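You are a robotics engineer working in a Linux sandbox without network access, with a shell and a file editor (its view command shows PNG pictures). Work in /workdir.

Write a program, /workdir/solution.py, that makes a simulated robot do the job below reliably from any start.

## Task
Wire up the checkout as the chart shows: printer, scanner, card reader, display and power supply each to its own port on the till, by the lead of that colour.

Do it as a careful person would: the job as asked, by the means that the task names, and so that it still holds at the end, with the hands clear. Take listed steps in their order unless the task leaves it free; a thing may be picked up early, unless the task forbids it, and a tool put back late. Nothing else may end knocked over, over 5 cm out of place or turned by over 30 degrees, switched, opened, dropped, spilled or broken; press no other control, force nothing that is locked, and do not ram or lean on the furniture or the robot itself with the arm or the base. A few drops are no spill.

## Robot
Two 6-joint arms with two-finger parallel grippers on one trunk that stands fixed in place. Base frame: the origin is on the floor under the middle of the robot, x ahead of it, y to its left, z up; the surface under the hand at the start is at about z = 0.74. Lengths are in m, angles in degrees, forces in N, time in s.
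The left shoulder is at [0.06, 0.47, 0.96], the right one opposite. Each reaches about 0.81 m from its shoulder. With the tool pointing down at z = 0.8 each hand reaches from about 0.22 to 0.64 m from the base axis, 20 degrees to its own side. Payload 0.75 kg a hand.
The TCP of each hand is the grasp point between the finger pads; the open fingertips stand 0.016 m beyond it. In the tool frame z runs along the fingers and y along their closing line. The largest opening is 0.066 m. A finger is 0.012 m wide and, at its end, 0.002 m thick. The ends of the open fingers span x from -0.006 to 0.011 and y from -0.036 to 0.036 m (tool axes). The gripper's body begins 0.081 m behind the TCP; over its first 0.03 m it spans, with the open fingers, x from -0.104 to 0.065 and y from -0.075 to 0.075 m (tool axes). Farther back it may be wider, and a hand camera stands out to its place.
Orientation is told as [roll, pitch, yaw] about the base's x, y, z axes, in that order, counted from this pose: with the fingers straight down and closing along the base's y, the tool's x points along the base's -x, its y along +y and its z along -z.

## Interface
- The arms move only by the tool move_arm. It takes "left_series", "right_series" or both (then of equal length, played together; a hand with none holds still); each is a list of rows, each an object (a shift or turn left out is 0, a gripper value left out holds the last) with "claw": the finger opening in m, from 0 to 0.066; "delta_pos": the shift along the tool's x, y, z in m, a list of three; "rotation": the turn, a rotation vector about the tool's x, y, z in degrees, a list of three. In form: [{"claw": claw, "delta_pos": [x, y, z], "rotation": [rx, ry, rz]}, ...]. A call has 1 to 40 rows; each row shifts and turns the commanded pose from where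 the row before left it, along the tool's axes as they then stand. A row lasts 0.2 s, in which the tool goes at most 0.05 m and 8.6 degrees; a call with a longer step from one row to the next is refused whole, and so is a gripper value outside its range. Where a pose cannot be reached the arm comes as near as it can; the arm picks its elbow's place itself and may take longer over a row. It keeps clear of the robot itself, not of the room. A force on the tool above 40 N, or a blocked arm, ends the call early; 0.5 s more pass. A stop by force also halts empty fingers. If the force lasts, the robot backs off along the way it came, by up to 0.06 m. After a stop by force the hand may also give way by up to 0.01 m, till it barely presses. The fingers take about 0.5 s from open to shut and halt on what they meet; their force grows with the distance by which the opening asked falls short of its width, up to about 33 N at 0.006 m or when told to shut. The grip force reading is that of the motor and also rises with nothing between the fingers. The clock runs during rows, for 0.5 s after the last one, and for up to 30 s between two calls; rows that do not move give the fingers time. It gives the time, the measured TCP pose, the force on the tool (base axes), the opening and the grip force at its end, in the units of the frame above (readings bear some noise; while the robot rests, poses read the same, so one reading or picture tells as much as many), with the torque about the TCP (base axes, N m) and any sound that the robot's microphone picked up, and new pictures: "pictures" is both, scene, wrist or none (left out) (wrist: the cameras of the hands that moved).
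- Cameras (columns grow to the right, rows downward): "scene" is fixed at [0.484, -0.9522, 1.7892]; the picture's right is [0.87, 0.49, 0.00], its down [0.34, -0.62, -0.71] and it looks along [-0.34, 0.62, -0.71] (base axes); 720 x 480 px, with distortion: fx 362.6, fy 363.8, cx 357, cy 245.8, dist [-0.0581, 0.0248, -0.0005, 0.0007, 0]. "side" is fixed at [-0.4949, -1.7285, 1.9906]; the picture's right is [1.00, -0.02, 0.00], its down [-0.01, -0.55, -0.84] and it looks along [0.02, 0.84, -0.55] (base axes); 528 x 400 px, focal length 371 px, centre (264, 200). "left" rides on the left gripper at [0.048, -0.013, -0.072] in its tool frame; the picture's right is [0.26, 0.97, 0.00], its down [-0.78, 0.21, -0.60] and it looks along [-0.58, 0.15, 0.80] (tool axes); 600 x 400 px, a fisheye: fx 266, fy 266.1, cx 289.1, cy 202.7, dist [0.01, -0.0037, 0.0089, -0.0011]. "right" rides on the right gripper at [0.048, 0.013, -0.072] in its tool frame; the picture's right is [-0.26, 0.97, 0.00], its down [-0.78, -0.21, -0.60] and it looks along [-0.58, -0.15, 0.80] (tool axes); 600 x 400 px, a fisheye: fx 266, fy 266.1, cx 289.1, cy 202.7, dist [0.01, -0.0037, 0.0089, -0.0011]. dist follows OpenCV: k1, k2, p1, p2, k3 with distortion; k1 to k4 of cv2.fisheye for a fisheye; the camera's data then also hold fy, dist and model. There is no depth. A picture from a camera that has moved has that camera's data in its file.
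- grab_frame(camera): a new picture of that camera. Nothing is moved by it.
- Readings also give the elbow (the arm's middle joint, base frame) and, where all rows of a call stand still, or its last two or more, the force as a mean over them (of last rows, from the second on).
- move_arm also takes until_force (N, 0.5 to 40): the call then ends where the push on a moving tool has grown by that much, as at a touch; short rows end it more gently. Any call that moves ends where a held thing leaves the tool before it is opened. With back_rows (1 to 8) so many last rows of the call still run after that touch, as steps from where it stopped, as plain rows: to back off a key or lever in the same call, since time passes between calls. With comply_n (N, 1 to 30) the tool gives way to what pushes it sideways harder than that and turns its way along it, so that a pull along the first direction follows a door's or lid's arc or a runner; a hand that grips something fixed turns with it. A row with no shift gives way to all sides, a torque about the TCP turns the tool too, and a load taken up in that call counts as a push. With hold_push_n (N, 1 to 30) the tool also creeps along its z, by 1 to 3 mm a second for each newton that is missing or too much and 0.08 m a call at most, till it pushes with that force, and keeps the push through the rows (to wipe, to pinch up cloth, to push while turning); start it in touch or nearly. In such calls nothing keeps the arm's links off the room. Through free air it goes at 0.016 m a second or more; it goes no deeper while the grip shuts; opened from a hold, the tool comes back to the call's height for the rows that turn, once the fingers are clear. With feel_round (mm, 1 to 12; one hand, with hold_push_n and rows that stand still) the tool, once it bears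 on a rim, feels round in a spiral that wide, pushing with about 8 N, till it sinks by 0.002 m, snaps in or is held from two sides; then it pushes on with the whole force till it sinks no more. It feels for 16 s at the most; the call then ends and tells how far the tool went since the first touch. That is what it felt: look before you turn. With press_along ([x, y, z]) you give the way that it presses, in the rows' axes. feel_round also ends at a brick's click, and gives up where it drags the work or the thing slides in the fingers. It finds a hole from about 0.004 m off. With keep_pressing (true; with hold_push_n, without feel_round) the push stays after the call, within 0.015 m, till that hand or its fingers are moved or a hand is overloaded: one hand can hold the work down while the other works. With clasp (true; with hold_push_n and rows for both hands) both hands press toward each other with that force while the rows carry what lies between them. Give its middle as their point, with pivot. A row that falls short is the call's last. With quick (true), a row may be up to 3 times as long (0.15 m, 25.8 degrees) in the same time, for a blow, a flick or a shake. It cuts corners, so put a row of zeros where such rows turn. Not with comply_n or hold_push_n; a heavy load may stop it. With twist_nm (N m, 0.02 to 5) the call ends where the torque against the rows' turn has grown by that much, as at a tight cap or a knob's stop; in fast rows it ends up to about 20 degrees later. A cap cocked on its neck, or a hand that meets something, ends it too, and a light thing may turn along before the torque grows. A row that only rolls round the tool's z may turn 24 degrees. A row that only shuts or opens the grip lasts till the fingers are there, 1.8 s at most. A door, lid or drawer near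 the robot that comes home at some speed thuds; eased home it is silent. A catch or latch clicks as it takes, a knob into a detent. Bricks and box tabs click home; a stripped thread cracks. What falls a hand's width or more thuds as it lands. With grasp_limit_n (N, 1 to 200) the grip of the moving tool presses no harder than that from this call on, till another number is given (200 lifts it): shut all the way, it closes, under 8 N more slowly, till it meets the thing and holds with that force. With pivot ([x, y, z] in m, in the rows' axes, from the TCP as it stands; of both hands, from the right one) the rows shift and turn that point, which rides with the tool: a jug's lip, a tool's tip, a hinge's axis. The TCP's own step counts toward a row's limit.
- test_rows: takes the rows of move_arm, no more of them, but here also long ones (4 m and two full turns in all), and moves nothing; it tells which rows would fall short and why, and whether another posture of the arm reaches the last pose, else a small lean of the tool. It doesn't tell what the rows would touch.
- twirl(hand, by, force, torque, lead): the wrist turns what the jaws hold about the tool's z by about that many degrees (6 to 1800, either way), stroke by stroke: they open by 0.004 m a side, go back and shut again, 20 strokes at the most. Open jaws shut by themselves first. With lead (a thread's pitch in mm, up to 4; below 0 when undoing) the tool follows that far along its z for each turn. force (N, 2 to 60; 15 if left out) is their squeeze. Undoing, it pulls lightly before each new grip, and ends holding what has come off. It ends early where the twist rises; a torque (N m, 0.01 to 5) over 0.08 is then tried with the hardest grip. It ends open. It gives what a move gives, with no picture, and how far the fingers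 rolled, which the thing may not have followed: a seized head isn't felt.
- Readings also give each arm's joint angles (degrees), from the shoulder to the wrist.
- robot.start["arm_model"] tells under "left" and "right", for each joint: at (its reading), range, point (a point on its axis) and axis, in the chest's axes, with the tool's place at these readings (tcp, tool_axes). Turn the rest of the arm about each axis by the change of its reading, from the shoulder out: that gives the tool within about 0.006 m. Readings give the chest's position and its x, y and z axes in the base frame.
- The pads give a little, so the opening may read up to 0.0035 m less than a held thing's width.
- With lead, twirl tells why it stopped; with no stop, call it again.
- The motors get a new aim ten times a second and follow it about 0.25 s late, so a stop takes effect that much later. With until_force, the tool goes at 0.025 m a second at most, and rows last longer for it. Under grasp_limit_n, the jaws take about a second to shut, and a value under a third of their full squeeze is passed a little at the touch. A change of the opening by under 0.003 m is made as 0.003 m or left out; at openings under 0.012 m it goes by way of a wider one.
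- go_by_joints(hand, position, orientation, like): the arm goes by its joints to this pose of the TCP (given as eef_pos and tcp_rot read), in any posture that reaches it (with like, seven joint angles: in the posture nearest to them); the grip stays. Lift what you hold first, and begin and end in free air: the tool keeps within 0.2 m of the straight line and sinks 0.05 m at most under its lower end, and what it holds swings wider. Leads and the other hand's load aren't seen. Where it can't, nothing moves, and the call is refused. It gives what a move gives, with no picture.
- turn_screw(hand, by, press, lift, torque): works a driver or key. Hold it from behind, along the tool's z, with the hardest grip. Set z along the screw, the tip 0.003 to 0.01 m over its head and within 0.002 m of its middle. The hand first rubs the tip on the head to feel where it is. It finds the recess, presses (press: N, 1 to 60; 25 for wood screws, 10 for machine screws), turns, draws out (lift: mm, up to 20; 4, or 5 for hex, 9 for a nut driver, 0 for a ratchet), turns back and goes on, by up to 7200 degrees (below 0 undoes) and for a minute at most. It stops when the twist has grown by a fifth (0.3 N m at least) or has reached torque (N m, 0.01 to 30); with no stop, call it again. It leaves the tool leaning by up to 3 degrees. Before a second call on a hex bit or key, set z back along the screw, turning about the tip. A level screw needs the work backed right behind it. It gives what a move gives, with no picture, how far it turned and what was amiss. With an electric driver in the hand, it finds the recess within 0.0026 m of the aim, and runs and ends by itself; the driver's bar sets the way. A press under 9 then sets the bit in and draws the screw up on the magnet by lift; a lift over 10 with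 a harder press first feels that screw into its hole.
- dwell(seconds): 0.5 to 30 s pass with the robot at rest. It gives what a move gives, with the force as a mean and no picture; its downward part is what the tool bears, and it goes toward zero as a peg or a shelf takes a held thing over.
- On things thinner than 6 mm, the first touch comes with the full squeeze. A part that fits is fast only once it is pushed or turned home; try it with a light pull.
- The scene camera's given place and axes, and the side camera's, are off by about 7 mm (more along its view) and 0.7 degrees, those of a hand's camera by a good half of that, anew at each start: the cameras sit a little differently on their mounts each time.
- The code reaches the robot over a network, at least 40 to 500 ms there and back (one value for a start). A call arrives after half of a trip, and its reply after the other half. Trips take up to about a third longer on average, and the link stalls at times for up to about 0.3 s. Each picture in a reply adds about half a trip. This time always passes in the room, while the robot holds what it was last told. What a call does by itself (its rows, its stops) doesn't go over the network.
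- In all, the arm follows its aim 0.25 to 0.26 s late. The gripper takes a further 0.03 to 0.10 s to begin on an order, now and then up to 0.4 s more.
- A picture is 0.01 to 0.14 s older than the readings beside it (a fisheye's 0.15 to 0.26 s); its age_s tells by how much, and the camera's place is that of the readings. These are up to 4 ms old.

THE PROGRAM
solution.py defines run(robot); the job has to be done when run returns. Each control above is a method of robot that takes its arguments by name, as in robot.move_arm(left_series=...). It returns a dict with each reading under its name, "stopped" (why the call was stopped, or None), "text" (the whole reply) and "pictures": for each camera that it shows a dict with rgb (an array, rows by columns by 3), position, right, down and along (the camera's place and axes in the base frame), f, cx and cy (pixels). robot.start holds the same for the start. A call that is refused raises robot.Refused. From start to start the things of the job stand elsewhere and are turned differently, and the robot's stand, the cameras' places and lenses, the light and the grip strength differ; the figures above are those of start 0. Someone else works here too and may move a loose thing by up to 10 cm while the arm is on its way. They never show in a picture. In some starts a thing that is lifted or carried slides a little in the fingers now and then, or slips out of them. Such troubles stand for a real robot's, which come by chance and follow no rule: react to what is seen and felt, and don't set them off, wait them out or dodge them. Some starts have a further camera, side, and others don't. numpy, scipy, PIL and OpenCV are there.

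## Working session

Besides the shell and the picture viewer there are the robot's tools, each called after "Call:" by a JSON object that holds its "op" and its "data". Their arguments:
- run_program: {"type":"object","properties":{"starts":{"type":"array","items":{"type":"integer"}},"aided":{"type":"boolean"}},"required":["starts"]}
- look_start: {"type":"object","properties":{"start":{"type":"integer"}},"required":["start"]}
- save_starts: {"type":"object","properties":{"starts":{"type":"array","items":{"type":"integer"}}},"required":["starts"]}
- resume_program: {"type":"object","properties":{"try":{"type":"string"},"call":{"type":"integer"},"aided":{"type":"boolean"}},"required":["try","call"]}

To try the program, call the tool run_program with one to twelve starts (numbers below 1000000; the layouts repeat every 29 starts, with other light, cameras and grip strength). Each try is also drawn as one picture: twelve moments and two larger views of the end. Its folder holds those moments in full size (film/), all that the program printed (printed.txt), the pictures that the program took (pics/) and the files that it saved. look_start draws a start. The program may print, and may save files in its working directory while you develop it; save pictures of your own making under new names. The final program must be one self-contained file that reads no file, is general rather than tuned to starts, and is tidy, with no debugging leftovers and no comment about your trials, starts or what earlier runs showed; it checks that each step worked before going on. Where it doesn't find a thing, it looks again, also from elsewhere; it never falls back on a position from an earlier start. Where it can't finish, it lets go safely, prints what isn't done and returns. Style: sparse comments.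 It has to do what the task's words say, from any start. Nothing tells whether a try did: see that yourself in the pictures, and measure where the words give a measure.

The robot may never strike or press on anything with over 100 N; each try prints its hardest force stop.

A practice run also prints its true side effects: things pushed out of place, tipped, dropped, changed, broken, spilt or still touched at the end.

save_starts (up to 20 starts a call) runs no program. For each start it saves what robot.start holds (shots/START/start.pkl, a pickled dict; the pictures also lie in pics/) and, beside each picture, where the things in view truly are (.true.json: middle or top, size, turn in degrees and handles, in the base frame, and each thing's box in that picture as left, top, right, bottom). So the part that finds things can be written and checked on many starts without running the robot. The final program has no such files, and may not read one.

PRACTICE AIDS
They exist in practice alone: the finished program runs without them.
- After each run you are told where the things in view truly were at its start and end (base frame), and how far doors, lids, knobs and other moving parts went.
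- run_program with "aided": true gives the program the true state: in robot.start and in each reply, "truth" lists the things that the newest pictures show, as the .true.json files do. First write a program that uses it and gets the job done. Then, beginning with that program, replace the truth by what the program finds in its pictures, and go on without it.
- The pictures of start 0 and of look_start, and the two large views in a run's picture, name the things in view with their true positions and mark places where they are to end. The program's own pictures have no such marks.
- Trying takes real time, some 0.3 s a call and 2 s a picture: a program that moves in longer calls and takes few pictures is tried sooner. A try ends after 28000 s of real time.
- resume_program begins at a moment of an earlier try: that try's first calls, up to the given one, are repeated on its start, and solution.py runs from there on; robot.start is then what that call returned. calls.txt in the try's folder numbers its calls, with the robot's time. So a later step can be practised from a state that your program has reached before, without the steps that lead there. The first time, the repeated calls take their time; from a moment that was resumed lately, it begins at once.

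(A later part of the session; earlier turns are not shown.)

```bash
cd /workdir && cat src/f_job.py
```

```text
# ---- The job ----

# The sockets in turn. Of two loose plugs, the one that lies farther in the given direction is taken first.
NEAR, FAR = (1, -0.3), (-1, 0)
ORDER = [(6, NEAR), (9, NEAR), (7, NEAR), (4, NEAR), (5, FAR), (8, NEAR), (1, NEAR), (3, NEAR), (0, NEAR), (2, NEAR)]
LOOKOUTS = [(-0.09, -0.42), (-0.2, -0.3), (-0.09, -0.14), (-0.2, 0), (-0.09, 0.14), (-0.2, 0.3), (-0.09, 0.44)]
OFFSETS = [(0, -0.3), (0, -0.3), (0, -1.3), (0, 0.7)]
STROKE = 6


def tip_of(arm):
    return arm.held @ shift(arm.shape.nose)


class Job:
    def __init__(self, robot):
        self.sounds, self.table, self.random = [], Table(), np.random.default_rng(0)
        self.arms = [Arm(robot, 'left', 1, self.sounds), Arm(robot, 'right', -1, self.sounds)]
        self.sightings, self.seated, self.at_work = [], set(), set()
        self.failures, self.handled, self.colour = np.zeros(len(SOCKET_Y)), set(), None

    # -- Getting ready --

    def in_base(self, arm, x, y, z, pitch=0):
        """A pose given in the base frame, with y toward the arm's own side."""
        return inv(arm.row) @ hand_pose((x, y * arm.side, z), pitch)

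    def park(self, arm):
        if arm in self.at_work:
            arm.travel(self.in_base(arm, 0.3, 0.4, 0.98))
            self.at_work.remove(arm)

    def call_up(self, arm):
        for other in self.arms:
            if other is not arm:
                self.park(other)
        self.at_work.add(arm)

    def measure_mount(self, arm):
        for y in (0.3, 0.2, 0.4):
            arm.move(self.in_base(arm, 0.33, y, 0.96, 10), claw=0.066)
            wide = arm.look()
            arm.grip(0.02)
            mount, quality = fit_mount([wide, arm.look()], arm.mount)
            TRACE.append(('mount', arm.name, quality))  # dev
            if quality > 0.4:
                arm.mount = mount
                return arm.grip(0.066)
        raise Trouble(f'the {arm.name} camera does not show the fingers clearly')

    def sight(self, view, camera):
        """Adds a picture of the row to the calibration."""
        camera, information, met, sought = track_row(view, camera, np.array([10.0] * 3 + [2] * 3), (5, 3, 3, 2))
        TRACE.append(('sight', view.arm.name, met, sought))  # dev
        if met < max(0.75 * sought, 30):
            return False
        view.camera = camera
        doubt = np.linalg.inv(information + 1e-3 * np.eye(6)) + np.diag([0.3] * 3 + [0.06] * 3) ** 2
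        self.sightings.append((view, np.linalg.cholesky(np.linalg.inv(doubt)).T))
        calibrate(self.arms, self.sightings)
        return True

    def survey(self, arm):
        self.call_up(arm)
        for x, y in ((0.37, 0.06), (0.33, 0.0), (0.33, 0.14), (0.3, 0.07)):
            arm.move(self.in_base(arm, x, y, 0.92, -45))
            view = arm.look()
            camera = lock_row(view)
            if camera is not None and self.sight(view, camera):
                break
        else:
            raise Trouble('the till is not in sight')
        for y, z, pitch, yaw in ((0.15, 0.18, -45, 0), (0.27, 0.18, -45, 0), (0.2, 0.19, 0, 0), (0.15, 0.16, -25, -60),
                                 (0.03, 0.16, -25, 45)):
            pose = hand_pose((-0.14, y * arm.side, z), pitch, yaw * arm.side)
            if arm.ease(pose) > 0:
                arm.move(pose)
                view = arm.look()
                self.sight(view, search_row(view, view.camera, (9, 12, 9)))

    def prepare(self):
        for arm in self.arms:
            arm.jump(self.in_base(arm, 0.33, 0.3, 0.98))
        for arm in self.arms:
            self.measure_mount(arm)
        for arm in self.arms:
            self.survey(arm)
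        TRACE.append(('cal', self.arms[0].row, [(a.zeros, a.flange, a.mount) for a in self.arms]))  # dev

    # -- Looking for plugs --

    def solids(self):
        """The devices and the seated plugs, which hide the table."""
        boxes = [box_planes((x + 0.06, y, 0), (0.06, half, height)) for x, y, half, height in DEVICES]
        return boxes + [box_planes((-0.02, SOCKET_Y[k], SOCKET_Z), (0.024, 0.014, 0.01)) for k in self.seated]

    def scan(self, arm):
        ground = Ground(arm.look(), self.solids())
        self.table.update(ground)
        return ground

    def look_down(self, x, y, z=0.2):
        """Scans the table around x, y with the arm that is at work, if it gets there easily."""
        pose = hand_pose((x, y, z))
        arm = max(self.arms, key=lambda arm: min(arm.margins(pose)[0], 0.8) + 0.5 * (arm in self.at_work))
        self.call_up(arm)
        arm.travel(pose, claw=0.066)
        ground = self.scan(arm)
        note('down', ground.view, y)  # dev

    def loose(self, colour, quality):
        count = 2 - sum(SOCKET_LEAD[k] == colour for k in self.seated)
        plugs = [plug.pose for plug in self.table.plugs[colour] if plug.quality > quality]
        return plugs[:count], count

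    def find(self, colour):
        """The loose plugs of a lead: where they were last seen, else from all around."""
        looked = []
        lead = self.table.leads[colour].clip(0.5, None) - 0.5
        last = [plug.pose[1, 3] for plug in self.table.plugs[colour]] + [np.sum(lead * PLACES[..., 1]) / (lead.sum() + 1e-9)]
        lookouts = sorted(LOOKOUTS, key=lambda at: -abs(at[1] - last[0]))
        while True:
            for plug in self.loose(colour, DOUBTFUL)[0]:
                if all(np.linalg.norm(plug[:2, 3] - at) > 0.05 for at in looked):
                    looked.append(plug[:2, 3])
                    x, y, _ = apply(plug, (-0.02, 0, 0))
                    self.look_down(np.clip(x - 0.01, -0.24, -0.075), min(y, 0.52), 0.14)
                    break
            else:
                plugs, count = self.loose(colour, CLEAR)
                if len(plugs) == count:
                    return plugs
                if not lookouts:
                    return self.loose(colour, DOUBTFUL)[0]
                self.look_down(*lookouts.pop())

    def look_in_hand(self, arm):
        """Measures how the plug sits in the fingers, and gives the picture."""
        view = arm.look()
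        arm.held, showing = fit_held(view, arm.shape, arm.held)
        note('hand', view, arm.shape.colour, arm.held, showing)  # dev
        return view

    def align(self, arm, view, span=None):
        """Corrects the arm's readings by the sockets in this picture."""
        plugs = [(PLUGS[SOCKET_LEAD[k]], inv(view.camera) @ seat(k)) for k in self.seated]
        if arm.shape:
            plugs.append((arm.shape, inv(arm.mount) @ arm.held))

        def hidden(points):
            return np.any([blocked(shape.whole, inv(pose)[:3, 3], points @ pose[:3, :3]) for shape, pose in plugs], 0)

        camera = search_row(view, view.camera, span) if span else view.camera
        camera, _, met, sought = track_row(view, camera, np.array([1.5] * 3 + [0.3] * 3), (4, 3, 2), hidden)
        TRACE.append(('align', untwist(inv(view.camera @ inv(arm.mount)) @ camera @ inv(arm.mount)) / UNIT, met, sought))  # dev
        if met > 0.65 * sought:
            arm.trim = arm.trim @ arm.mount @ inv(view.camera) @ camera @ inv(arm.mount)
            view.camera = camera

    # -- Handling plugs --

    def come_above(self, plan, height, *openings):
        arm, goal = plan.hold.arm, grasp_pose(plan.shape, plan.pose, plan.hold, height)
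        self.call_up(arm)
        narrow = breadth(plan.shape, skew(plan.shape, plan.pose, plan.hold)) + 0.01
        claw = next((opening for opening in openings if arm.clearance(goal, opening) > 4 * MM), narrow)
        if height > 0.05:
            arm.travel(goal, claw=claw)
        else:
            arm.move(goal, claw=claw)

    def find_again(self, plan):
        """The plan with the thing's pose as the hand above it shows it."""
        shape, colour = plan.shape, self.colour
        self.table.forget(plan.pose)
        ground = self.scan(plan.hold.arm)
        note('hover', ground.view, shape.colour, plan.pose)  # dev
        poses = [plug.pose for plug in self.table.plugs[colour]]
        if shape is CABLE:
            poses = [lying(CABLE, *place, heading(plan.pose) + (degrees - heading(plan.pose) + 90) % 180 - 90)
                     for place, degrees in zip(*self.table.strands(colour))]
        gaps = [np.linalg.norm((pose - plan.pose)[:2, 3]) / 0.02 + abs(wrap(heading(pose) - heading(plan.pose))) / 50
                for pose in poses]
        if min(gaps, default=1) >= 1:
            raise Trouble(f'the {colour} lead does not lie as it was seen')
        return plan._replace(pose=poses[np.argmin(gaps)])

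    def inspect(self, plan):
        """The plan with the plug's pose as a close picture shows it."""
        self.come_above(plan, 0.025, 0.042)
        view = plan.hold.arm.look()
        pose, showing = examine(view, plan.shape, plan.pose)
        note('close', view, plan.shape.colour, pose, showing)  # dev
        if showing < 0.25:
            self.table.doubt(plan.shape.colour, plan.pose)
            raise Trouble(f'the {plan.shape.colour} plug does not show between the fingers')
        return plan._replace(pose=pose)

    def take_aim(self, planner, plan):
        """Brings the hand close above the thing, and adapts the plan to how it truly lies."""
        self.come_above(plan, 0.06, 0.066, 0.045)
        plan = self.find_again(plan)
        if plan.shape is CABLE:
            self.come_above(plan, 0.025, 0.042)
            return self.find_again(plan)
        plan = self.inspect(plan)
        before, plan = plan, planner.for_plug(plan.pose)
        if not plan.hold:
            raise Trouble(f'the {self.colour} plug cannot be taken as it lies')
        TRACE.append(('replan', plan.hold[1:], plan.hold.arm.name, plan.merit, plan.pose, plan.route and plan.route[-1]))  # dev
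        old, new = before.hold, plan.hold
        if (old.arm, old.turn) != (new.arm, new.turn):
            self.come_above(before, 0.07)
            self.come_above(plan, 0.06, 0.045)
        elif abs(old.lean - new.lean) < 8 and abs(old.pitch - new.pitch) < 12:
            return plan
        return self.inspect(plan)

    def pick(self, planner, plan):
        """Takes hold of a thing. Where it is crowded, the finger goes down close along its side."""
        shape, pose, hold, arm = plan.shape, plan.pose, plan.hold, plan.hold.arm
        crowded = planner.crowding(shape, pose, hold.along) > 0.12
        left, right = np.where(crowded, 1.2, 4.5 if abs(hold.lean) > 8 else 6) * MM
        aside = shift(*squared(pose, hold)[:3, 1] * (left - right) / 2)
        goal = aside @ grasp_pose(shape, pose, hold)
        arm.move(aside @ grasp_pose(shape, pose, hold, 0.018), 0.008)
        arm.grip(max(breadth(shape, skew(shape, pose, hold)) + left + right, 0.012))
        arm.move(goal, 0.006)
        TRACE.append(('grasp', untwist(inv(goal) @ arm.pose()) / UNIT, crowded.any(), crowded))  # dev
        if (arm.pose() - goal)[2, 3] > 0.012:
            raise Trouble(f'the fingers do not get down beside the {self.colour} lead')
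        arm.grip(0)
        arm.shape, arm.held = shape, held_pose(shape, pose, hold)
        self.check_grip(arm, plan.route is None)
        self.table.forget(pose)
        self.handled.add(self.colour)
        if shape is not CABLE and planner.covered(pose) and arm.ease(back := shift(*-0.03 * pose[:2, 0], 3 * MM) @ goal) > 0:
            TRACE.append(('info', 'back'))  # dev
            arm.move(goal := arm.eased(arm.spelled(back)), 0.01)
        arm.move(shift(z=0.06) @ goal, 0.015)
        self.check_grip(arm, plan.route is None)

    def check_grip(self, arm, by_sides=True):
        shape = arm.shape
        least, most = 2 * shape.half_width - 2.5 * MM, 2 * shape.half_width + 0.5 * MM
        if shape is CABLE:
            least = 0.8 * MM
        elif shape.round or not by_sides:
            least, most = 2 * min(shape.half) - 2.5 * MM, 2 * np.hypot(*shape.half[1:])
        TRACE.append(('opening', arm.opening, 2 * shape.half_width))  # dev
        if not least < arm.opening < most:
            raise Trouble(f'the fingers do not hold the {self.colour} lead as they should')

    def let_go(self, arm):
        arm.grip(min(arm.opening + 0.01, 0.066))
        pose = arm.pose()
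        arm.shape, arm.trim = None, np.eye(4)
        arm.move(shift(*-0.015 * pose[:3, 2]) @ shift(z=0.045) @ arm.pose(), 0.015)

    def lay_down(self, arm, route):
        for pose in route[:-1]:
            arm.travel(pose, 0.02)
            if arm.shape is CABLE: note('haul', arm.look())  # dev
        self.check_grip(arm, False)
        arm.move(route[-1], 0.012)
        if arm.shape is CABLE:
            self.table.plugs[self.colour].clear()
            self.table.leads[self.colour][:] = 0
        self.table.expect(self.colour, route[-2] @ arm.held)
        self.let_go(arm)

    def aim(self, arm, socket, x, y=0, z=0):
        """The hand's pose with the plug's tip at x, y, z (mm) from the middle of the socket's mouth."""
        return shift(x * MM, y * MM, z * MM) @ seat(socket) @ inv(tip_of(arm))

    def offset(self, arm, socket):
        return (inv(seat(socket)) @ arm.pose() @ tip_of(arm))[:3, 3] / MM

    def approach(self, arm, socket, y, z):
        """Brings the tip into the mouth in small steps, which teach each joint the lead that it needs."""
        way = arm.joints_for(self.aim(arm, socket, 0)) - arm.joints_for(self.aim(arm, socket, -10))
        arm.lead = arm.sag(arm.q)[1] * np.clip(way / (0.2 * DEG), -1, 1)
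        for allowed in (0.9, 1.1, np.inf):
            arm.move(self.aim(arm, socket, -22, y, z), 0.006)
            for x in (-18, -15, -12, -9, -6, -3):
                arm.advance(self.aim(arm, socket, x, y, z), tip_of(arm))
                miss = np.hypot(*self.offset(arm, socket)[1:] - [y, z])
                arm.learn(self.aim(arm, socket, x, y, z), 0.5 * (x > -18))
                step('a', arm, self.offset(arm, socket))  # dev
                if x == -9 and allowed < 1:
                    self.align(arm, self.look_in_hand(arm))
            if miss < allowed:
                break
        for x in (-1, 1, 3):
            arm.advance(self.aim(arm, socket, x, y, z), tip_of(arm))
            step('e', arm, self.offset(arm, socket))  # dev

    def press(self, arm, socket, y=0, z=0):
        """Pushes ever harder while keeping the hand in line. Tells whether the plug snapped home."""
        tight, side = arm.shape.nose / MM - STROKE, np.zeros(2)
        heard = len(self.sounds)
        try:
            for force in (2, 4, 6, 9, 12, 15, 18, 21, 24, 27, 30, 32, 32, 32):
                depth, *off = self.offset(arm, socket) - [0, y, z]
                if depth < tight + 1.5 and np.hypot(*off) > 3.5 or force > 15 and depth < tight - 1.2:
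                    break
                if force > 9:
                    side = np.clip(side - 0.7 * np.array(off), -5, 5)
                used = arm.advance(self.aim(arm, socket, depth + 0.5, y, z), tip_of(arm), np.r_[force, side])
                step('p', arm, self.offset(arm, socket), used, 0, self.sounds[heard:])  # dev
                if 'snap' in self.sounds[heard:]:
                    break
        except Trouble as trouble:
            TRACE.append(('info', 'stop', str(trouble)[:60], self.sounds[heard:]))  # dev
            pass
        arm.relax()
        return 'snap' in self.sounds[heard:]

    def withdraw(self, arm, socket):
        """Draws the plug out of the mouth with a moderate pull. Tells whether it came."""
        for force in range(0, 19, 3):
            depth = self.offset(arm, socket)[0]
            if depth < -0.5:
                return True
            arm.advance(self.aim(arm, socket, depth - 3), tip_of(arm), (-force, 0, 0))
            step('w', arm, self.offset(arm, socket))  # dev
        arm.relax()
        return False

    def regrip(self, arm, socket):
        """Takes a new hold on a plug that sticks in its socket."""
        shape, depth = arm.shape, np.clip(self.offset(arm, socket)[0], arm.shape.nose / MM - STROKE, arm.shape.nose / MM)
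        arm.grip(2 * shape.half_width + 0.01)
        arm.held = held_pose(shape, lying(shape, 0, 0, 0), Hold(arm, hand_angles(arm.pose())[0], along=-2 * MM))
        arm.move(self.aim(arm, socket, depth - 6), 0.004)
        arm.move(self.aim(arm, socket, depth), 0.002)
        arm.grip(0)
        self.check_grip(arm)
        self.align(arm, self.look_in_hand(arm))

    def insert(self, arm, socket):
        arm.travel(self.aim(arm, socket, -90, 0, 20), 0.025)
        for y, z in OFFSETS:
            arm.move(self.aim(arm, socket, -90), 0.02)
            if arm.astray:
                arm.jump(self.aim(arm, socket, -90))
            self.check_grip(arm)
            self.look_in_hand(arm)
            home = self.aim(arm, socket, arm.shape.nose / MM)
            if arm.ease(home) < -0.4 or arm.clearance(home, 0.02) < -1 * MM:
                raise Trouble(f'the {self.colour} plug has shifted in the fingers')
            arm.move(self.aim(arm, socket, -28), 0.015)
            view = arm.look()
            note('row', view)  # dev
            self.align(arm, view, (6, 6, 6))
            self.approach(arm, socket, y, z)
            for _ in range(3):
                if self.press(arm, socket, y, z):
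                    TRACE.append(('seated', socket))  # dev
                    self.note_seated(self.seated | {socket})
                    self.let_go(arm)
                    note('seat', arm.look(), socket)  # dev
                    return
                note('stuck', arm.look(), arm.shape.colour, arm.held)  # dev
                if self.withdraw(arm, socket):
                    break
                self.regrip(arm, socket)
                y = z = 0
            else:
                self.let_go(arm)
                raise Trouble(f'the {self.colour} plug sticks halfway')
        raise Trouble(f'the {self.colour} plug does not go in')

    def note_seated(self, sockets):
        self.seated = sockets
        for arm in self.arms:
            arm.obstacles = np.vstack([DEVICES] + [(-0.042, SOCKET_Y[k], 0.011, SOCKET_Z + 0.007) for k in sockets])
            arm.wary = bool(sockets)

    def recover(self, arm):
        """Lays down what the hand holds and brings it into free air."""
        arm.relax()
        if arm.shape is not None:
            pose, (pitch, yaw, _) = arm.pose(), hand_angles(arm.pose())
            if pose[2, 3] > 0.03 and arm.opening > 1 * MM:
                spot = hand_pose((np.clip(pose[0, 3], -0.18, -0.12), pose[1, 3], 0.022), pitch, yaw)
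                arm.move(shift(spot[0, 3] - pose[0, 3]) @ pose, 0.015)
                arm.move(spot, 0.012)
            self.table.expect(self.colour, arm.pose() @ arm.held)
            self.let_go(arm)
        pose = arm.pose()
        if pose[2, 3] < 0.06:
            arm.move(shift(*-0.03 * pose[:3, 2]) @ pose, 0.015)
        pose[2, 3] = max(pose[2, 3], 0.14)
        arm.travel(pose)

    # -- The sockets in turn --

    def planner(self, socket, other_end=None):
        return Planner(self.arms, self.table, socket, other_end, self.random, min(0.15 * self.failures[socket], 0.6))

    def plan_haul(self, socket, plugs, wanted_y):
        end = np.mean([middle_of(PLUGS[self.colour], plug)[:2] for plug in plugs], 0)
        x, y = end - LEG * unit(np.mean([plug[:2, 0] for plug in plugs], 0))
        self.look_down(np.clip(x, -0.24, -0.075), np.clip(y, -0.5, 0.5), 0.14)
        planner = self.planner(socket)
        return planner, planner.haul(end, wanted_y)

    def choose(self, socket, direction):
        """The next step toward filling a socket, and its planner."""
        shape, failures = PLUGS[self.colour], self.failures[socket]
        plugs = sorted(self.find(self.colour), key=lambda plug: -plug[:2, 3] @ direction)
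        ends = [np.array([-0.02, SOCKET_Y[k]]) for k in self.seated if SOCKET_LEAD[k] == self.colour]
        choices = []
        for plug in plugs or [None]:
            others = ends + [middle_of(shape, other)[:2] for other in plugs if other is not plug] + [None]
            planner = self.planner(socket, others[0])
            plan = NO_PLAN if plug is None else planner.for_plug(plug)
            second = 0.7 * bool(choices and self.colour not in self.handled)
            choices.append((plan.merit - second + planner.chance(), planner, plan, plug))
        worth, planner, plan, _ = max(choices, key=lambda choice: choice[0])
        if worth < -1.5 or failures % 4 == 3:
            _, other, _, plug = choices[self.random.integers(len(choices))]
            other, way = (other, NO_PLAN) if ends or len(plugs) < 2 else self.plan_haul(socket, plugs, SOCKET_Y[socket])
            way = way if way.hold else other.tug(plug)
            planner, plan = (other, way) if way.hold else (planner, plan)
        return planner, plan

    def carry_out(self, socket, planner, plan):
        if not plan.hold:
            raise Trouble(f'no loose {self.colour} plug is in reach')
        TRACE.append(('plan', socket, plan.hold[1:], plan.hold.arm.name, plan.merit, plan.pose, plan.shape.colour, plan.route and plan.route[-1], len(LOG), plan.route))  # dev
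        plan = self.take_aim(planner, plan)
        self.pick(planner, plan)
        if plan.route:
            self.lay_down(plan.hold.arm, plan.route)
        else:
            self.insert(plan.hold.arm, socket)

    def work_on(self, socket, direction):
        """Takes one plug a step further: into the socket, or to where it can be taken to the socket."""
        self.carry_out(socket, *self.choose(socket, direction))
        return socket in self.seated

    def put_aside(self, socket):
        """The lead that is wired last is taken out of the others' way, to beyond its own socket."""
        plugs = self.find(self.colour)
        if not plugs or min(plug[1, 3] for plug in plugs) > 0.15:
            return True
        self.carry_out(socket, *self.plan_haul(socket, plugs, 0.5))

    def repeat(self, times, step, socket, *more):
        """Takes steps for a socket till one tells that it is done; after any trouble, the hands are freed first."""
        self.colour = SOCKET_LEAD[socket]
        for _ in range(times):
            if LOG[-1][2]['time_s'] > LIMIT: return  # dev
            try:
                if step(socket, *more):
                    return
            except Trouble as trouble:
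                TRACE.append(('trouble', socket, str(trouble)))  # dev
                self.failures[socket] += 1
                self.free_hands()

    def free_hands(self):
        for arm in self.at_work:
            for _ in range(3):
                try:
                    self.recover(arm)
                    break
                except Trouble as trouble:
                    TRACE.append(('trouble', 0, 'recover ' + str(trouble)))  # dev
                    continue

    def wire(self):
        for x, y in LOOKOUTS:
            self.look_down(x, y)
        self.repeat(6, self.put_aside, 0)
        self.failures[:] = 0
        self.handled.clear()
        for x, y in LOOKOUTS[::-1]:
            self.look_down(x, y)
        for times in (6, 4, 4):
            for socket, direction in ORDER:
                if socket not in self.seated:
                    self.repeat(times, self.work_on, socket, direction)


def run(robot):
    job = Job(robot)
    job.prepare()
    job.wire()
    for y in (0.345, 0.195, 0.045, -0.06, -0.2, -0.36):  # dev
        arm = job.arms[y < -0.03]; job.call_up(arm); arm.travel(hand_pose((-0.06, y, 0.11), -25), claw=0.066); note('check', arm.look())  # dev
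    for x, y in LOOKOUTS:  # dev
        job.look_down(x, y)  # dev
    for arm in job.arms:
        job.park(arm)
    print('seated', len(job.seated))
```

```bash
cd /workdir && cat src/e_plan.py src/d_arm.py
```

```text
# ---- Plans ----

FINGERTIP, TIP_HALF_WIDTH = np.array([4.2, 0, 15.3]) * MM, 4.8 * MM
CABLE = Shape('cable', (0, 2.2, 2.2, 2.2, 0, 0, 0, 0, 0, 0))
FREE_END, LEG, DANGLE = 0.09, 0.24, 0.36
# A hold: the hand's pitch against the plug, its lean about it, its turn (0 or 180) and its place along it.
Hold = namedtuple('Hold', 'arm pitch lean turn along', defaults=(0, 0, 0))
# A plan without a route ends in the socket. A route is the hand's way to where it lays the thing down.
Plan = namedtuple('Plan', 'merit shape pose hold route')
NO_PLAN = Plan(-np.inf, None, None, None, None)


def best(plans):
    return max(plans, key=lambda plan: plan.merit, default=NO_PLAN)


def seat(socket):
    """A seated plug's pose. The last one is round, and is rolled to keep the hand away from the display."""
    return frame(rot_x(8 * DEG * (socket == 9)), (0, SOCKET_Y[socket], SOCKET_Z))


def skew(shape, pose, hold):
    return roll_of(shape, pose) - hold.lean


def breadth(shape, degrees):
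    """How wide a thing is between the pads when it is skewed by this much."""
    return 2 * shape.half[1:] @ np.abs([np.cos(degrees * DEG), np.sin(degrees * DEG)]) if shape.length else 2 * shape.radius


def squared(pose, hold):
    """The thing's pose once the pads have turned it square to them."""
    return unrolled(pose) @ frame(rot_x(hold.lean * DEG))


def grasp_pose(shape, pose, hold, height=0):
    """The hand's pose with its fingertips beside a lying thing, as deep as the table lets them; or that much above it."""
    square = squared(pose, hold)
    hand = square @ hand_pose((hold.along - shape.length / 2, 0, 0), hold.pitch, hold.turn) @ shift(*-FINGERTIP)
    wide = breadth(shape, skew(shape, pose, hold)) / 2 + 5 * MM
    corners = apply(hand, FINGERTIP + lattice([-TIP_HALF_WIDTH, TIP_HALF_WIDTH], [-wide, wide], [0]))
    floor = max(1.5 - abs(hold.lean) / 30, 0.5) * MM if shape.length else -1 * MM
    deepest = TIP_HALF_WIDTH * abs(np.sin(hold.pitch * DEG)) - shape.half_height + floor
    return shift(*square[:3, 2] * (max((floor - corners[:, 2].min()) / square[2, 2], deepest) + height)) @ hand


def held_pose(shape, pose, hold):
    return inv(grasp_pose(shape, pose, hold)) @ squared(pose, hold)


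def ease_of_grasp(shape, pose, hold):
    grasp = grasp_pose(shape, pose, hold)
    poses = grasp, shift(*0.06 * squared(pose, hold)[:3, 2]) @ grasp
    ease, opening = hold.arm.ease(*poses), breadth(shape, skew(shape, pose, hold)) + 12 * MM
    return min(ease, *(hold.arm.clearance(at, opening) / (8 * MM) for at in poses)) if ease > 0 else ease


def ease_of_insertion(arm, held, socket):
    home = seat(socket) @ inv(held)
    ease = arm.ease(home, shift(-0.04) @ home)
    return min(ease, arm.clearance(home, 0.02) / (6 * MM)) if ease > 0 else ease


def merit(shape, pose, hold, ease):
    if ease <= 0:
        return -np.inf
    awry = min(abs(skew(shape, pose, hold)), 20) / 40 + abs(hold.lean) / 150
    slant = abs(hold.pitch) / 120 if shape is CABLE else abs(hold.pitch + 25) / 80
    return np.sqrt(ease) - awry - slant - hold.turn / 900 - 25 * abs(hold.along)


def bearing(vector):
    return np.arctan2(vector[1], vector[0]) / DEG


class Planner:
    """Finds ways to bring a plug to one socket, given where the lead's other end is. Boldness gives chance a say."""

    def __init__(self, arms, table, socket, other_end, random, boldness):
        self.arms, self.table, self.other_end, self.random, self.boldness = arms, table, other_end, random, boldness
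        self.shape = shape = PLUGS[SOCKET_LEAD[socket]]
        self.taken, self.foreign = table.taken(), table.taken(shape.colour)
        holds = [Hold(arm, pitch, along=along * MM) for arm in arms for pitch in range(-40, -9, 5) for along in (0, -5, 5)]
        eases = [ease_of_insertion(hold.arm, held_pose(shape, lying(shape, 0, 0, 0), hold), socket) for hold in holds]
        self.takers = [(hold, ease) for hold, ease in zip(holds, eases) if ease > 0]

    def chance(self):
        return self.random.random() * self.boldness

    def crowding(self, shape, pose, along):
        """How much of the fingers' room to the left and right of a thing is taken by cables and plugs."""
        level = frame(rot_z(heading(pose) * DEG), middle_of(shape, pose))
        wide = breadth(shape, roll_of(shape, pose)) / 2

        def zone(*gaps):
            aside = wide + np.array(gaps) * MM
            return apply(level, [lattice(along + np.arange(-6, 7, 1.5) * MM, side * aside, [0]) for side in (1, -1)])

        plugs = [(np.abs(apply(inv(other), zone(2, 5)) - body.centre)[..., :2] < body.half[:2]).all(2).any(1)
                 for colour, body in PLUGS.items() for quality, other in self.table.plugs[colour]
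                 if quality > CLEAR and not (body is shape and same_plug(shape, pose, other))]
        return (read_map(self.foreign, zone(1, 2.5, 4, 5.5, 7)).mean(1) + read_map(self.taken, zone(5, 7)).mean(1) / 3
                + np.any(plugs, 0))

    def covered(self, plug):
        """Whether another lead runs across the front of a plug."""
        front = apply(unrolled(plug), [lattice([x], np.arange(-4, 5, 2), [0]) * MM for x in range(-10, 16, 2)])
        return read_map(self.foreign, front).mean(1).max() > 0.6

    def holds(self, shape, pose, pairs):
        """Plans to take a thing in each of these holds, which come with a bound on their ease; the best come first."""
        crowds = {along: self.crowding(shape, pose, along).mean() for along in {hold.along for hold, _ in pairs}}
        plans = [Plan(merit(shape, pose, hold, min(ease, ease_of_grasp(shape, pose, hold))) - 3 * crowds[hold.along]
                      + self.chance() / 2, shape, pose, hold, None) for hold, ease in pairs]
        return sorted((plan for plan in plans if plan.merit > -np.inf), key=lambda plan: -plan.merit)

    def direct(self, plug):
        """A hold in which the plug can go straight into the socket."""
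        rolled = roll_of(self.shape, plug)
        give = 18 if self.shape.half_width < 1.3 * self.shape.half_height else 11
        leans = {np.clip(rolled * (abs(rolled) > 5), -38, 38) + step for step in (0, -give / 2, give / 2, 1 - give, give - 1)}
        return best(self.holds(self.shape, plug, [(hold._replace(lean=lean), ease) for hold, ease in self.takers for lean in leans
                                                  if abs(lean) <= 38 and abs(lean - rolled) <= give + 2]))

    def handiness(self, plug):
        """How well a plug at this spot could be taken to the socket, even if it springs round a little."""
        turns = [plug @ frame(rot_z(degrees * DEG)) for degrees in (0, -25, 25)]
        eases = [max([min(ease, ease_of_grasp(self.shape, pose, hold)) for hold, ease in self.takers
                      if not hold.along and hold.pitch % 10], default=0) for pose in turns]
        return np.sqrt(np.clip(eases, 0, 1)).mean() if eases[0] > 0 else -np.inf

    def spots(self, shape, pose):
        """Places to lay a thing on, each with its cost and the pose that the plug will have; the cheapest come first.

        A plug that its lead has rolled over goes to the far side of the other end, where the lead lies slack.
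        """
        ahead, here = FREE_END * (shape is CABLE), middle_of(shape, pose)[:2]
        footprint = lattice(np.arange(-30, 28, 3), np.arange(-18, 19, 3)) * MM
        twisted = abs(roll_of(shape, pose)) > 30 and not shape.round
        spots = []
        for *place, degrees in lattice(np.arange(-0.2, -0.05, 0.02), np.arange(-0.45, 0.49, 0.03), np.arange(-90, 91, 30)):
            plug = lying(self.shape, *(place + turned(np.array([ahead, 0]), degrees)[0]), degrees)
            way = np.linalg.norm(place - here)
            cost = 4 * abs(plug[0, 3] + 0.11) + abs(wrap(degrees - heading(pose))) / 600 + way + self.chance()
            if self.other_end is not None:
                chord = place - self.other_end
                span = np.linalg.norm(chord)
                if span > min(max(np.linalg.norm(here - self.other_end), 0.15) if ahead else 1, 0.38):
                    continue
                if twisted:
                    same_side = chord[1] * (here - self.other_end)[1] > 0
                    cost += 5 * abs(span - 0.15) + abs(degrees - np.sign(chord[1]) * 20) / 90 + 0.5 * same_side - way
            if ahead or twisted:
                cost += 8 * max(FREE_END - way, 0)
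            cost += 4 * read_map(self.taken, middle_of(self.shape, plug)[:2] + turned(footprint, degrees)).mean()
            spots.append((cost, (*place, degrees), plug))
        return sorted(spots, key=lambda entry: entry[0])

    def cable_holds(self, pose, pitches=(0, -12, 12)):
        return self.holds(CABLE, pose, [(Hold(*choice), 1) for choice in product(self.arms, pitches, (0, -10, 10), (0, 180))])

    def relay(self, shape, pose):
        """A hold, and a bare spot to lay the thing on from which the plug can be taken to the socket."""
        rolled, plan = roll_of(shape, pose) * (shape is not CABLE), NO_PLAN
        edgewise = round(rolled / 90)
        leans = np.clip(rolled - 90 * edgewise, -20, 20) + np.array([0, -7, 7, -14, 14])
        givers = self.cable_holds(pose)[:16] if shape is CABLE else self.holds(shape, pose, [
            (Hold(*choice), 1) for choice in product(self.arms, (-25, -35, -12, 0, 12), leans, (0, 180), (0, -8 * MM, 8 * MM))])[:16]
        for cost, spot, plug in self.spots(shape, pose) if givers else ():
            if givers[0].merit + 1 - cost < plan.merit:
                break
            taking = self.handiness(plug) - cost
            for giver in givers:
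                if taking + giver.merit > plan.merit:
                    hold = giver.hold._replace(lean=-30 * edgewise)
                    laid = lying(shape, *spot, 60 * edgewise)
                    ease = ease_of_grasp(shape, laid, hold)
                    if ease > 0:
                        drop = shift(z=2 * MM) @ squared(laid, hold) @ inv(held_pose(shape, pose, giver.hold))
                        route = [shift(z=0.06) @ drop, drop] if shape is not CABLE else [
                            shift(z=0.12) @ grasp_pose(shape, pose, giver.hold), shift(*0.06 * laid[:2, 0], 0.12) @ drop, drop]
                        plan = best([plan, giver._replace(merit=taking + giver.merit + np.sqrt(ease) - 1, route=route)])
        return plan

    def for_plug(self, plug):
        plan = self.direct(plug)
        if plan.merit < 0:
            relay = self.relay(self.shape, plug)
            plan = best([plan, relay._replace(merit=relay.merit / 3 - 0.6)])
        return plan

    def grips(self, end, cost_of):
        """Places to take the cable at, headed toward this end, with their costs; the cheapest come first."""
        grips = []
        for place, degrees in zip(*(part[::3] for part in self.table.strands(self.shape.colour))):
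            ahead, aside = np.abs(along := turned(end - place, -degrees)[0])
            pose = lying(CABLE, *place, degrees + 180 * (along[0] < 0))
            if place[0] > TABLE_EDGE + 0.008:
                grips.append((cost_of(ahead, aside) + 4 * self.crowding(CABLE, pose, 0).mean() + self.chance(), pose))
        return sorted(grips, key=lambda grip: grip[0])

    def tug(self, plug):
        """A way to move a plug by its cable. Without a plug in sight, the cable is taken where it gets out of sight."""
        places = self.table.strands(self.shape.colour)[0]
        if len(places) < 10:
            return NO_PLAN
        if plug is not None:
            end = apply(plug, (-0.04, 0, 0))[:2]
        else:
            ends = places[places[:, 0] < TABLE_EDGE + 0.012]
            ends = ends if len(ends) and self.chance() < 0.3 else places
            away = np.linalg.norm(ends - (places.mean(0) if self.other_end is None else self.other_end), axis=1)
            end = ends[np.argmax(away * [1 + self.chance() for _ in away])]
        for _, pose in self.grips(end, lambda ahead, aside: 15 * abs(ahead - 0.035) + 25 * aside)[:60:4]:
            plan = self.relay(CABLE, pose)
            if plan.hold:
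                return plan
        return NO_PLAN

    def beds(self, wanted_y):
        """Where the whole lead could lie: the cost, the place of its bend and its plugs' heading; the cheapest come first."""
        places, headings = lattice(np.arange(-0.235, -0.05, 0.02), np.arange(-0.5, 0.56, 0.02)), np.arange(-135, 136, 15)
        footprint = lattice(np.arange(0, 0.3, 0.01), np.arange(-0.03, 0.031, 0.005))
        points = places[:, None, None] + turned(footprint, headings)
        x, y = np.moveaxis(points, -1, 0)
        fits = ((x > TABLE_EDGE + 0.005) & (x < 0.045) & ((x < -0.02) | (y > 0.43)) & (np.abs(y) < 0.57 - 0.05 * (y < 0))).all(2)
        others = np.zeros_like(self.foreign)
        for colour, shape in PLUGS.items():
            for quality, plug in self.table.plugs[colour] * (shape is not self.shape):
                others[np.linalg.norm(PLACES - middle_of(shape, plug)[:2], axis=-1) < 0.03] = quality > CLEAR
        points = points[fits]
        costs = (read_map(self.foreign, points) * (3 + 20 * footprint[:, 0]) + 10 * read_map(others, points)).mean(1)
        costs += 8 * np.maximum(-0.17 - points[:, -1, 0], 0) + 3 * np.abs(points[..., 1] - wanted_y).mean(1)
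        costs += self.boldness * self.random.random(len(costs))
        i, j = np.nonzero(fits)
        return [(costs[k], places[i[k]], headings[j[k]]) for k in np.argsort(costs)]

    def haul(self, end, wanted_y):
        """A way to lift the whole lead by its bend and lay it out in handy reach, given where its plugs are.

        If the arm that gets there cannot reach the bend, the other one draws the bend toward it.
        """
        grips = self.grips(end, lambda ahead, aside: 12 * abs(np.hypot(ahead, aside) - LEG))[:24:2]
        givers = [giver._replace(merit=giver.merit - cost + grips[0][0])
                  for cost, pose in grips for giver in self.cable_holds(pose, (0, -12, 12, -24, -35))]
        givers.sort(key=lambda giver: -giver.merit)
        takers = [giver for giver in givers if any(giver.hold.arm is hold.arm for hold, _ in self.takers) and giver.merit > -0.6][:30]
        plan = NO_PLAN
        for cost, place, degrees in self.beds(wanted_y) if takers else ():
            if takers[0].merit + 1 - cost < plan.merit:
                break
            plugs = [lying(self.shape, *(place + turned(np.array([LEG, side]), degrees)[0]), degrees) for side in (-0.02, 0.02)]
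            taking = min(map(self.handiness, plugs)) - cost
            for giver in takers:
                if taking + giver.merit > plan.merit:
                    route = self.sweep(giver, place, degrees, degrees - bearing(end - giver.pose[:2, 3]))
                    plan = giver._replace(merit=taking + giver.merit, route=route) if route else plan
        return plan if plan.hold else self.draw(givers, end)

    def sweep(self, giver, place, degrees, turn):
        """The route on which a lead dangles, and is then laid down plugs first."""
        arm, grasp = giver.hold.arm, grasp_pose(CABLE, giver.pose, giver.hold)
        pitch, yaw, _ = hand_angles(grasp)
        for slant in (pitch / 2, 0, pitch):
            drop = hand_pose((*place, 0.03), slant, yaw + turn)
            start = shift(*turned(np.array([LEG + 0.02, 0]), degrees)[0], DANGLE - 0.06) @ drop
            if arm.ease(drop, start) > 0 and arm.clearance(drop, 0.015) > 0:
                ways = [np.r_[-0.13, pose[1, 3], DANGLE, arm.spelled(pose)[3:]] for pose in (grasp, start)]
                return [*map(arm.eased, ways), start, drop]

    def draw(self, givers, end):
        """A way to draw a lead's bend to a bare place between the arms."""
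        places = apply(inv(self.arms[0].row), lattice(np.arange(0.3, 0.42, 0.01), np.arange(-0.06, 0.04, 0.01), [0]))
        patch = lattice(np.arange(-0.05, 0.016, 0.004), np.arange(-0.03, 0.031, 0.004))
        plans = []
        for giver in givers[:8]:
            arm, grasp = giver.hold.arm, grasp_pose(CABLE, giver.pose, giver.hold)
            costs = [5 * read_map(self.foreign, place + turned(patch, bearing(place - end))).mean()
                     + np.linalg.norm(place - grasp[:2, 3]) + self.chance() for place in places[:, :2]]
            for k in np.argsort(costs):
                drop = shift(*places[k, :2] - giver.pose[:2, 3], 0.005) @ grasp
                route = [shift(z=0.07) @ grasp, shift(z=0.06) @ drop, drop]
                if arm.ease(*route) > 0.1 and arm.clearance(drop, 0.015) > 0:
                    plans.append(giver._replace(merit=giver.merit - costs[k], route=route))
                    break
        return best(plans)


# ---- The arms ----

COMPLIANCE = np.array([0.8, 0.17, 0.24, 0.7, 0.36, 4]) * DEG
LONGEST_LAG = 0.067

# The devices as boxes: front x, middle y, half width, height.
DEVICES = np.array([(0, 345, 57, 100), (20, 345, 50, 140), (0, 195, 34, 67), (8, 195, 35, 140), (0, 0, 119, 67),
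                    (0, -185, 36, 80), (30, -185, 36, 125), (0, -290, 37, 67), (48, -290, 71, 210),
                    (0, -385, 29, 67)]) * MM
# The front and the top of the robot's own mounting plate, in the base frame.
PLATE = (0.181, 0.826)


def skin(*lines):
    """Points along these lines (mm) on one half of the hand."""
    return np.vstack([np.linspace(a, b, 6) for line in lines for a, b in zip(line, line[1:])]) * MM


FINGER_SKIN = skin([(-1, 2, 15), (-24, 27, -54), (-24, 42, -81)], [(9, 2, 16), (18, 22, -30), (27, 29, -45), (19, 42, -81)])
HAND_SKIN = skin([(-104, 0, -81), (-104, 23, -81), (-30, 23, -81)], [(30, 30, -81), (65, 30, -65), (65, 0, -65)],
                 [(-9, 30, -62), (-9, 76, -62), (16, 76, -62), (16, 76, -92), (-9, 76, -92)], [(-35, 25, -200), (35, 25, -200)])


class Trouble(Exception):
    """A step did not work."""


class Arm:
    """One arm. The motors' readings are corrected by what its camera has measured."""

    def __init__(self, robot, name, side, sounds):
        self.robot, self.name, self.side, self.sounds = robot, name, side, sounds
        self.obstacles, self.wary = DEVICES, False
        self.mount = frame(orthonormal([[0.2567 * side, 0.9665, 0], [-0.776, 0.2062 * side, -0.596],
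                                        [-0.5761, 0.1529 * side, 0.803]]), [0.0482, -0.0129 * side, -0.0728])
        self.row = shift(0.495, 0.035, 0.74)
        self.zeros, self.flange, self.trim = np.zeros(6), np.eye(4), np.eye(4)
        self.take(robot.start)
        self.command, self.lead, self.astray = self.reading, np.zeros(6), True
        self.shape = self.held = None

    def take(self, reply):
        turn = Rotation.from_euler('xyz', reply[self.name + '_tcp_rot'], degrees=True).as_matrix()
        self.reading = frame(turn @ DOWN, reply[self.name + '_eef_pos'])
        self.q = np.delete(reply[self.name + '_joint angles'], 2) * DEG
        self.opening = reply[self.name + '_opening']
        self.force = np.array(reply[self.name + '_wrist_force'])
        self.sounds += [sound for sound in ('snap', 'pop') if sound in str(reply.get('heard'))]

    def corrected(self, q, reading, zeros):
        return forward(self.side, q + zeros) @ inv(forward(self.side, q)) @ reading

    def pose(self):
        return inv(self.row) @ self.corrected(self.q, self.reading, self.zeros) @ self.flange @ self.trim

    def joints_for(self, pose):
        return inverse(self.side, self.row @ pose @ inv(self.flange @ self.trim)) - self.zeros

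    def margins(self, pose):
        """The room that a pose leaves to the stretched arm, the straight wrist and the roll's stop; 1 is plenty."""
        q = self.joints_for(pose) / DEG
        return (min((q[2] - 26) / 25, (67 - q[1]) / 8), min((q[4] - 12) / 15, (115 - abs(q[3])) / 20),
                (168 - abs(q[5])) / 15)

    def ease(self, *poses):
        return min(min(1, *self.margins(pose)) for pose in poses)

    def gaps(self, pose, opening):
        """How far the hand stays from the obstacles, the mounting plate and the wall, and its body from the table."""
        half = np.vstack([FINGER_SKIN + [0, opening / 2, 0], HAND_SKIN])
        points, slim = apply(pose, np.vstack([half, half * [1, -1, 1]])), np.tile(half[:, 2] > -0.05, 2)
        (x, y, z), (front, middle, half_width, top) = points.T[:, :, None], self.obstacles.T
        apart = np.maximum(np.maximum(front - x, z - top), np.abs(y - middle) - half_width).min(1) + 3 * MM * slim
        return (apart.min(), (apply(self.row, points)[:, ::2] - PLATE).max(1).min(), WALL - 0.015 - y.max(),
                z[np.tile(half[:, 2] < -0.025, 2)].min() - 0.008)

    def clearance(self, pose, opening):
        return min(self.gaps(pose, opening))

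    def sag(self, q):
        """How far each joint hangs off its aim, and the half width of its friction's dead band."""
        load = weight_torques(self.side, q)
        hang = load * [0, 0.165, 0.12, 0.6, 0.6, 0]
        band = np.abs(load) * [0, 0.135, 0.17, 0, 0, 0] + [0.12, 0, 0, 0.2, 0.2, 0.1]
        return hang * DEG, band * DEG

    def call(self, control, **arguments):
        try:
            reply = control(**arguments)
        except self.robot.Refused as refusal:
            raise Trouble(str(refusal))
        self.take(reply)
        if reply['stopped']:
            self.command, self.astray = forward(self.side, self.q - self.sag(self.q)[0]), True
            raise Trouble(reply['stopped'])
        return reply

    def play(self, rows, **options):
        return self.call(self.robot.move_arm, **{self.name + '_series': rows}, **options)

    def send(self, aims, claw=None):
        """Plays joint aims as rows; long steps are split."""
        rows = []
        for q in aims:
            target = forward(self.side, q)
            step = untwist(inv(self.command) @ target)
            parts = int(max(np.linalg.norm(step[:3]) / 0.048, np.linalg.norm(step[3:]) / (8.3 * DEG))) + 1
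            for pose in [between(self.command, target, (i + 1) / parts) for i in range(parts)]:
                step, self.command = untwist(inv(self.command) @ pose), pose
                rows.append({'delta_pos': step[:3].tolist(), 'rotation': (step[3:] / DEG).tolist()})
        if claw is not None:
            rows[0]['claw'] = float(claw)
        for first in range(0, len(rows), 40):
            self.play(rows[first:first + 40])

    def jump(self, pose):
        """Goes by the joints, through free air; this also fixes the commanded pose."""
        q = self.joints_for(pose)
        target = forward(self.side, q - self.sag(q)[0])
        angles = Rotation.from_matrix(target[:3, :3] @ DOWN).as_euler('xyz', degrees=True)
        self.call(self.robot.go_by_joints, hand=self.name, position=target[:3, 3].tolist(), orientation=angles.tolist(),
                  like=np.insert(q / DEG, 2, 0).tolist())
        self.command, self.astray = target, False

    def follow(self, poses, claw=None):
        """One row to each pose, leading every joint by its friction, and then letting it rest.

        Once a lead can catch on a seated one, it is carried in short stages and taken back if the hand stays behind.
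        """
        aims, way, before, sent = [], np.zeros(6), self.q, 0
        start = checked = self.pose()
        for pose in poses:
            q = self.joints_for(pose)
            hang, band = self.sag(q)
            way = np.clip(way + (q - before) / (0.15 * DEG), -1, 1)
            aims.append(q - hang + way * band)
            before, last = q, len(aims) == len(poses)
            if last or self.wary and self.shape and distance(checked, pose) > 0.035:
                self.send(aims[sent:] + [aims[-1], q - hang] * last, None if sent else claw)
                sent, checked = len(aims), pose
                if self.wary and self.shape and distance(self.pose(), pose) > 0.025 and self.ease(pose) > 0:
                    self.send([*aims[::-1], self.joints_for(start)])
                    self.astray = True
                    raise Trouble('the lead is caught')
        self.astray |= distance(self.pose(), poses[-1]) > 6 * MM

    def line(self, start, goal, step):
        gap = untwist(inv(start) @ goal)
        count = int(max(np.linalg.norm(gap[:3]) / step, np.linalg.norm(gap[3:]) / (7.5 * DEG))) + 1
        return [between(start, goal, (i + 1) / count) for i in range(count)]

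    def move(self, goal, step=0.04, claw=None):
        self.follow(self.line(self.pose(), goal, step), claw)

    def spelled(self, pose):
        """Position and angles of a pose, with the yaw counted the way round that the roll joint takes."""
        q, (pitch, yaw, lean) = self.joints_for(pose), hand_angles(pose)
        rolled = self.side * (q[5] + q[3] * np.cos(q[4]) - q[0]) / DEG
        return np.r_[pose[:3, 3], pitch, rolled + wrap(yaw - rolled), lean]

    def eased(self, way, opening=0.02):
        """The pose for this position and these angles, moved into easy reach and clear of the obstacles."""
        shoulder, way = apply(inv(self.row), [0.06, 0.47 * self.side, 0.96]), np.array(way)
        for _ in range(60):
            pose = hand_pose(way[:3], *way[3:])
            (elbow, wrist, _), (ahead, behind, aside, _) = self.margins(pose), self.gaps(pose, opening)
            if elbow < -0.1:
                way[:2] += 3 * MM * unit(shoulder[:2] - way[:2])
            elif wrist < 0.1 and way[3] < 15:
                way[3] += 1
            elif ahead < (0.035 if self.shape else 0.012):
                way[0] -= 3 * MM
            elif behind < 0.012:
                way[2] += 3 * MM
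            elif aside < 0:
                way[1] -= 3 * MM
            else:
                break
        return pose

    def travel(self, goal, step=0.04, claw=None):
        first, last = self.spelled(self.pose()), self.spelled(goal)
        count = int(max(np.linalg.norm((last - first)[:3]) / step, np.linalg.norm((last - first)[3:]) / 7)) + 1
        ways = np.linspace(first, last, count + 1)[1:-1]
        self.follow([self.eased(way, max(self.opening, claw or 0)) for way in ways] + [goal], claw)
        if self.astray and self.ease(goal) > 0:
            self.jump(goal)

    def pressing_aim(self, pose, point, force):
        q = self.joints_for(pose)
        torques = jacobian(self.side, q, (self.row @ pose @ point)[:3, 3])[:3].T @ self.row[:3, :3] @ force
        return q - self.sag(q)[0] + self.lead + COMPLIANCE * torques

    def advance(self, pose, point, force=(0, 0, 0)):
        """One step to pose, pressing with a point of the hand. The joints keep the lead that they have needed.

        A command far ahead of the hand counts as a blocked arm, so a hard push leans toward the arm's stiff direction.
        """
        force = np.array(force, float)
        for _ in range(60):
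            aim = self.pressing_aim(pose, point, force)
            if np.linalg.norm((forward(self.side, aim) - self.reading)[:3, 3]) < LONGEST_LAG:
                break
            force -= np.sign(force[0]) * np.array([0.1, 0.3 * self.side, 0])
        self.send([aim, aim])
        return force

    def relax(self):
        self.lead = np.zeros(6)
        self.advance(self.pose(), np.eye(4))

    def learn(self, pose, gain):
        self.lead += gain * (self.joints_for(pose) - self.joints_for(self.pose()))

    def grip(self, claw):
        self.play([{'claw': float(claw)}])

    def look(self):
        return View(self.play([{}], pictures='wrist')['pictures'][self.name], self)


def calibrate(arms, sightings):
    """Fits the row's place and each arm's true joint zeros to the camera poses that the row has shown."""
    spread = np.r_[50, 100, 2, 3, np.tile([1.2, 0.5, 0.5, 3, 2, 2.5, 0.7, 0.7, 0.8, 0.2, 0.2, 0.1], len(arms))]

    def unpack(x):
        row = frame(rot_z(x[3] * DEG), x[:3] * MM + [0.495, 0.035, 0.74])
        return row, {arm: (part[:6] * DEG, twist(part[6:] * UNIT)) for arm, part in zip(arms, x[4:].reshape(-1, 12))}

    def residuals(x):
        row, parts = unpack(x)
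        out = [x / spread]
        for view, weight in sightings:
            zeros, flange = parts[view.arm]
            camera = view.arm.corrected(view.q, view.reading, zeros) @ flange @ view.arm.mount
            out.append(weight @ (untwist(inv(row @ view.camera) @ camera) / UNIT))
        return np.concatenate(out)

    x = np.zeros(len(spread))
    for step in range(5):
        r, jac = linearise(lambda d: residuals(x + d), len(x))
        misfit = np.sum(r[len(x):].reshape(-1, 6) ** 2, 1)
        weight = np.r_[np.ones(len(x)), np.repeat(1 / (1 + misfit / 20 * (step > 1)), 6)]
        x -= np.linalg.solve(jac.T * weight @ jac, jac.T * weight @ r)
    row, parts = unpack(x)
    for arm in arms:
        arm.row, (arm.zeros, arm.flange), arm.trim = row, parts[arm], np.eye(4)
    return misfit
```

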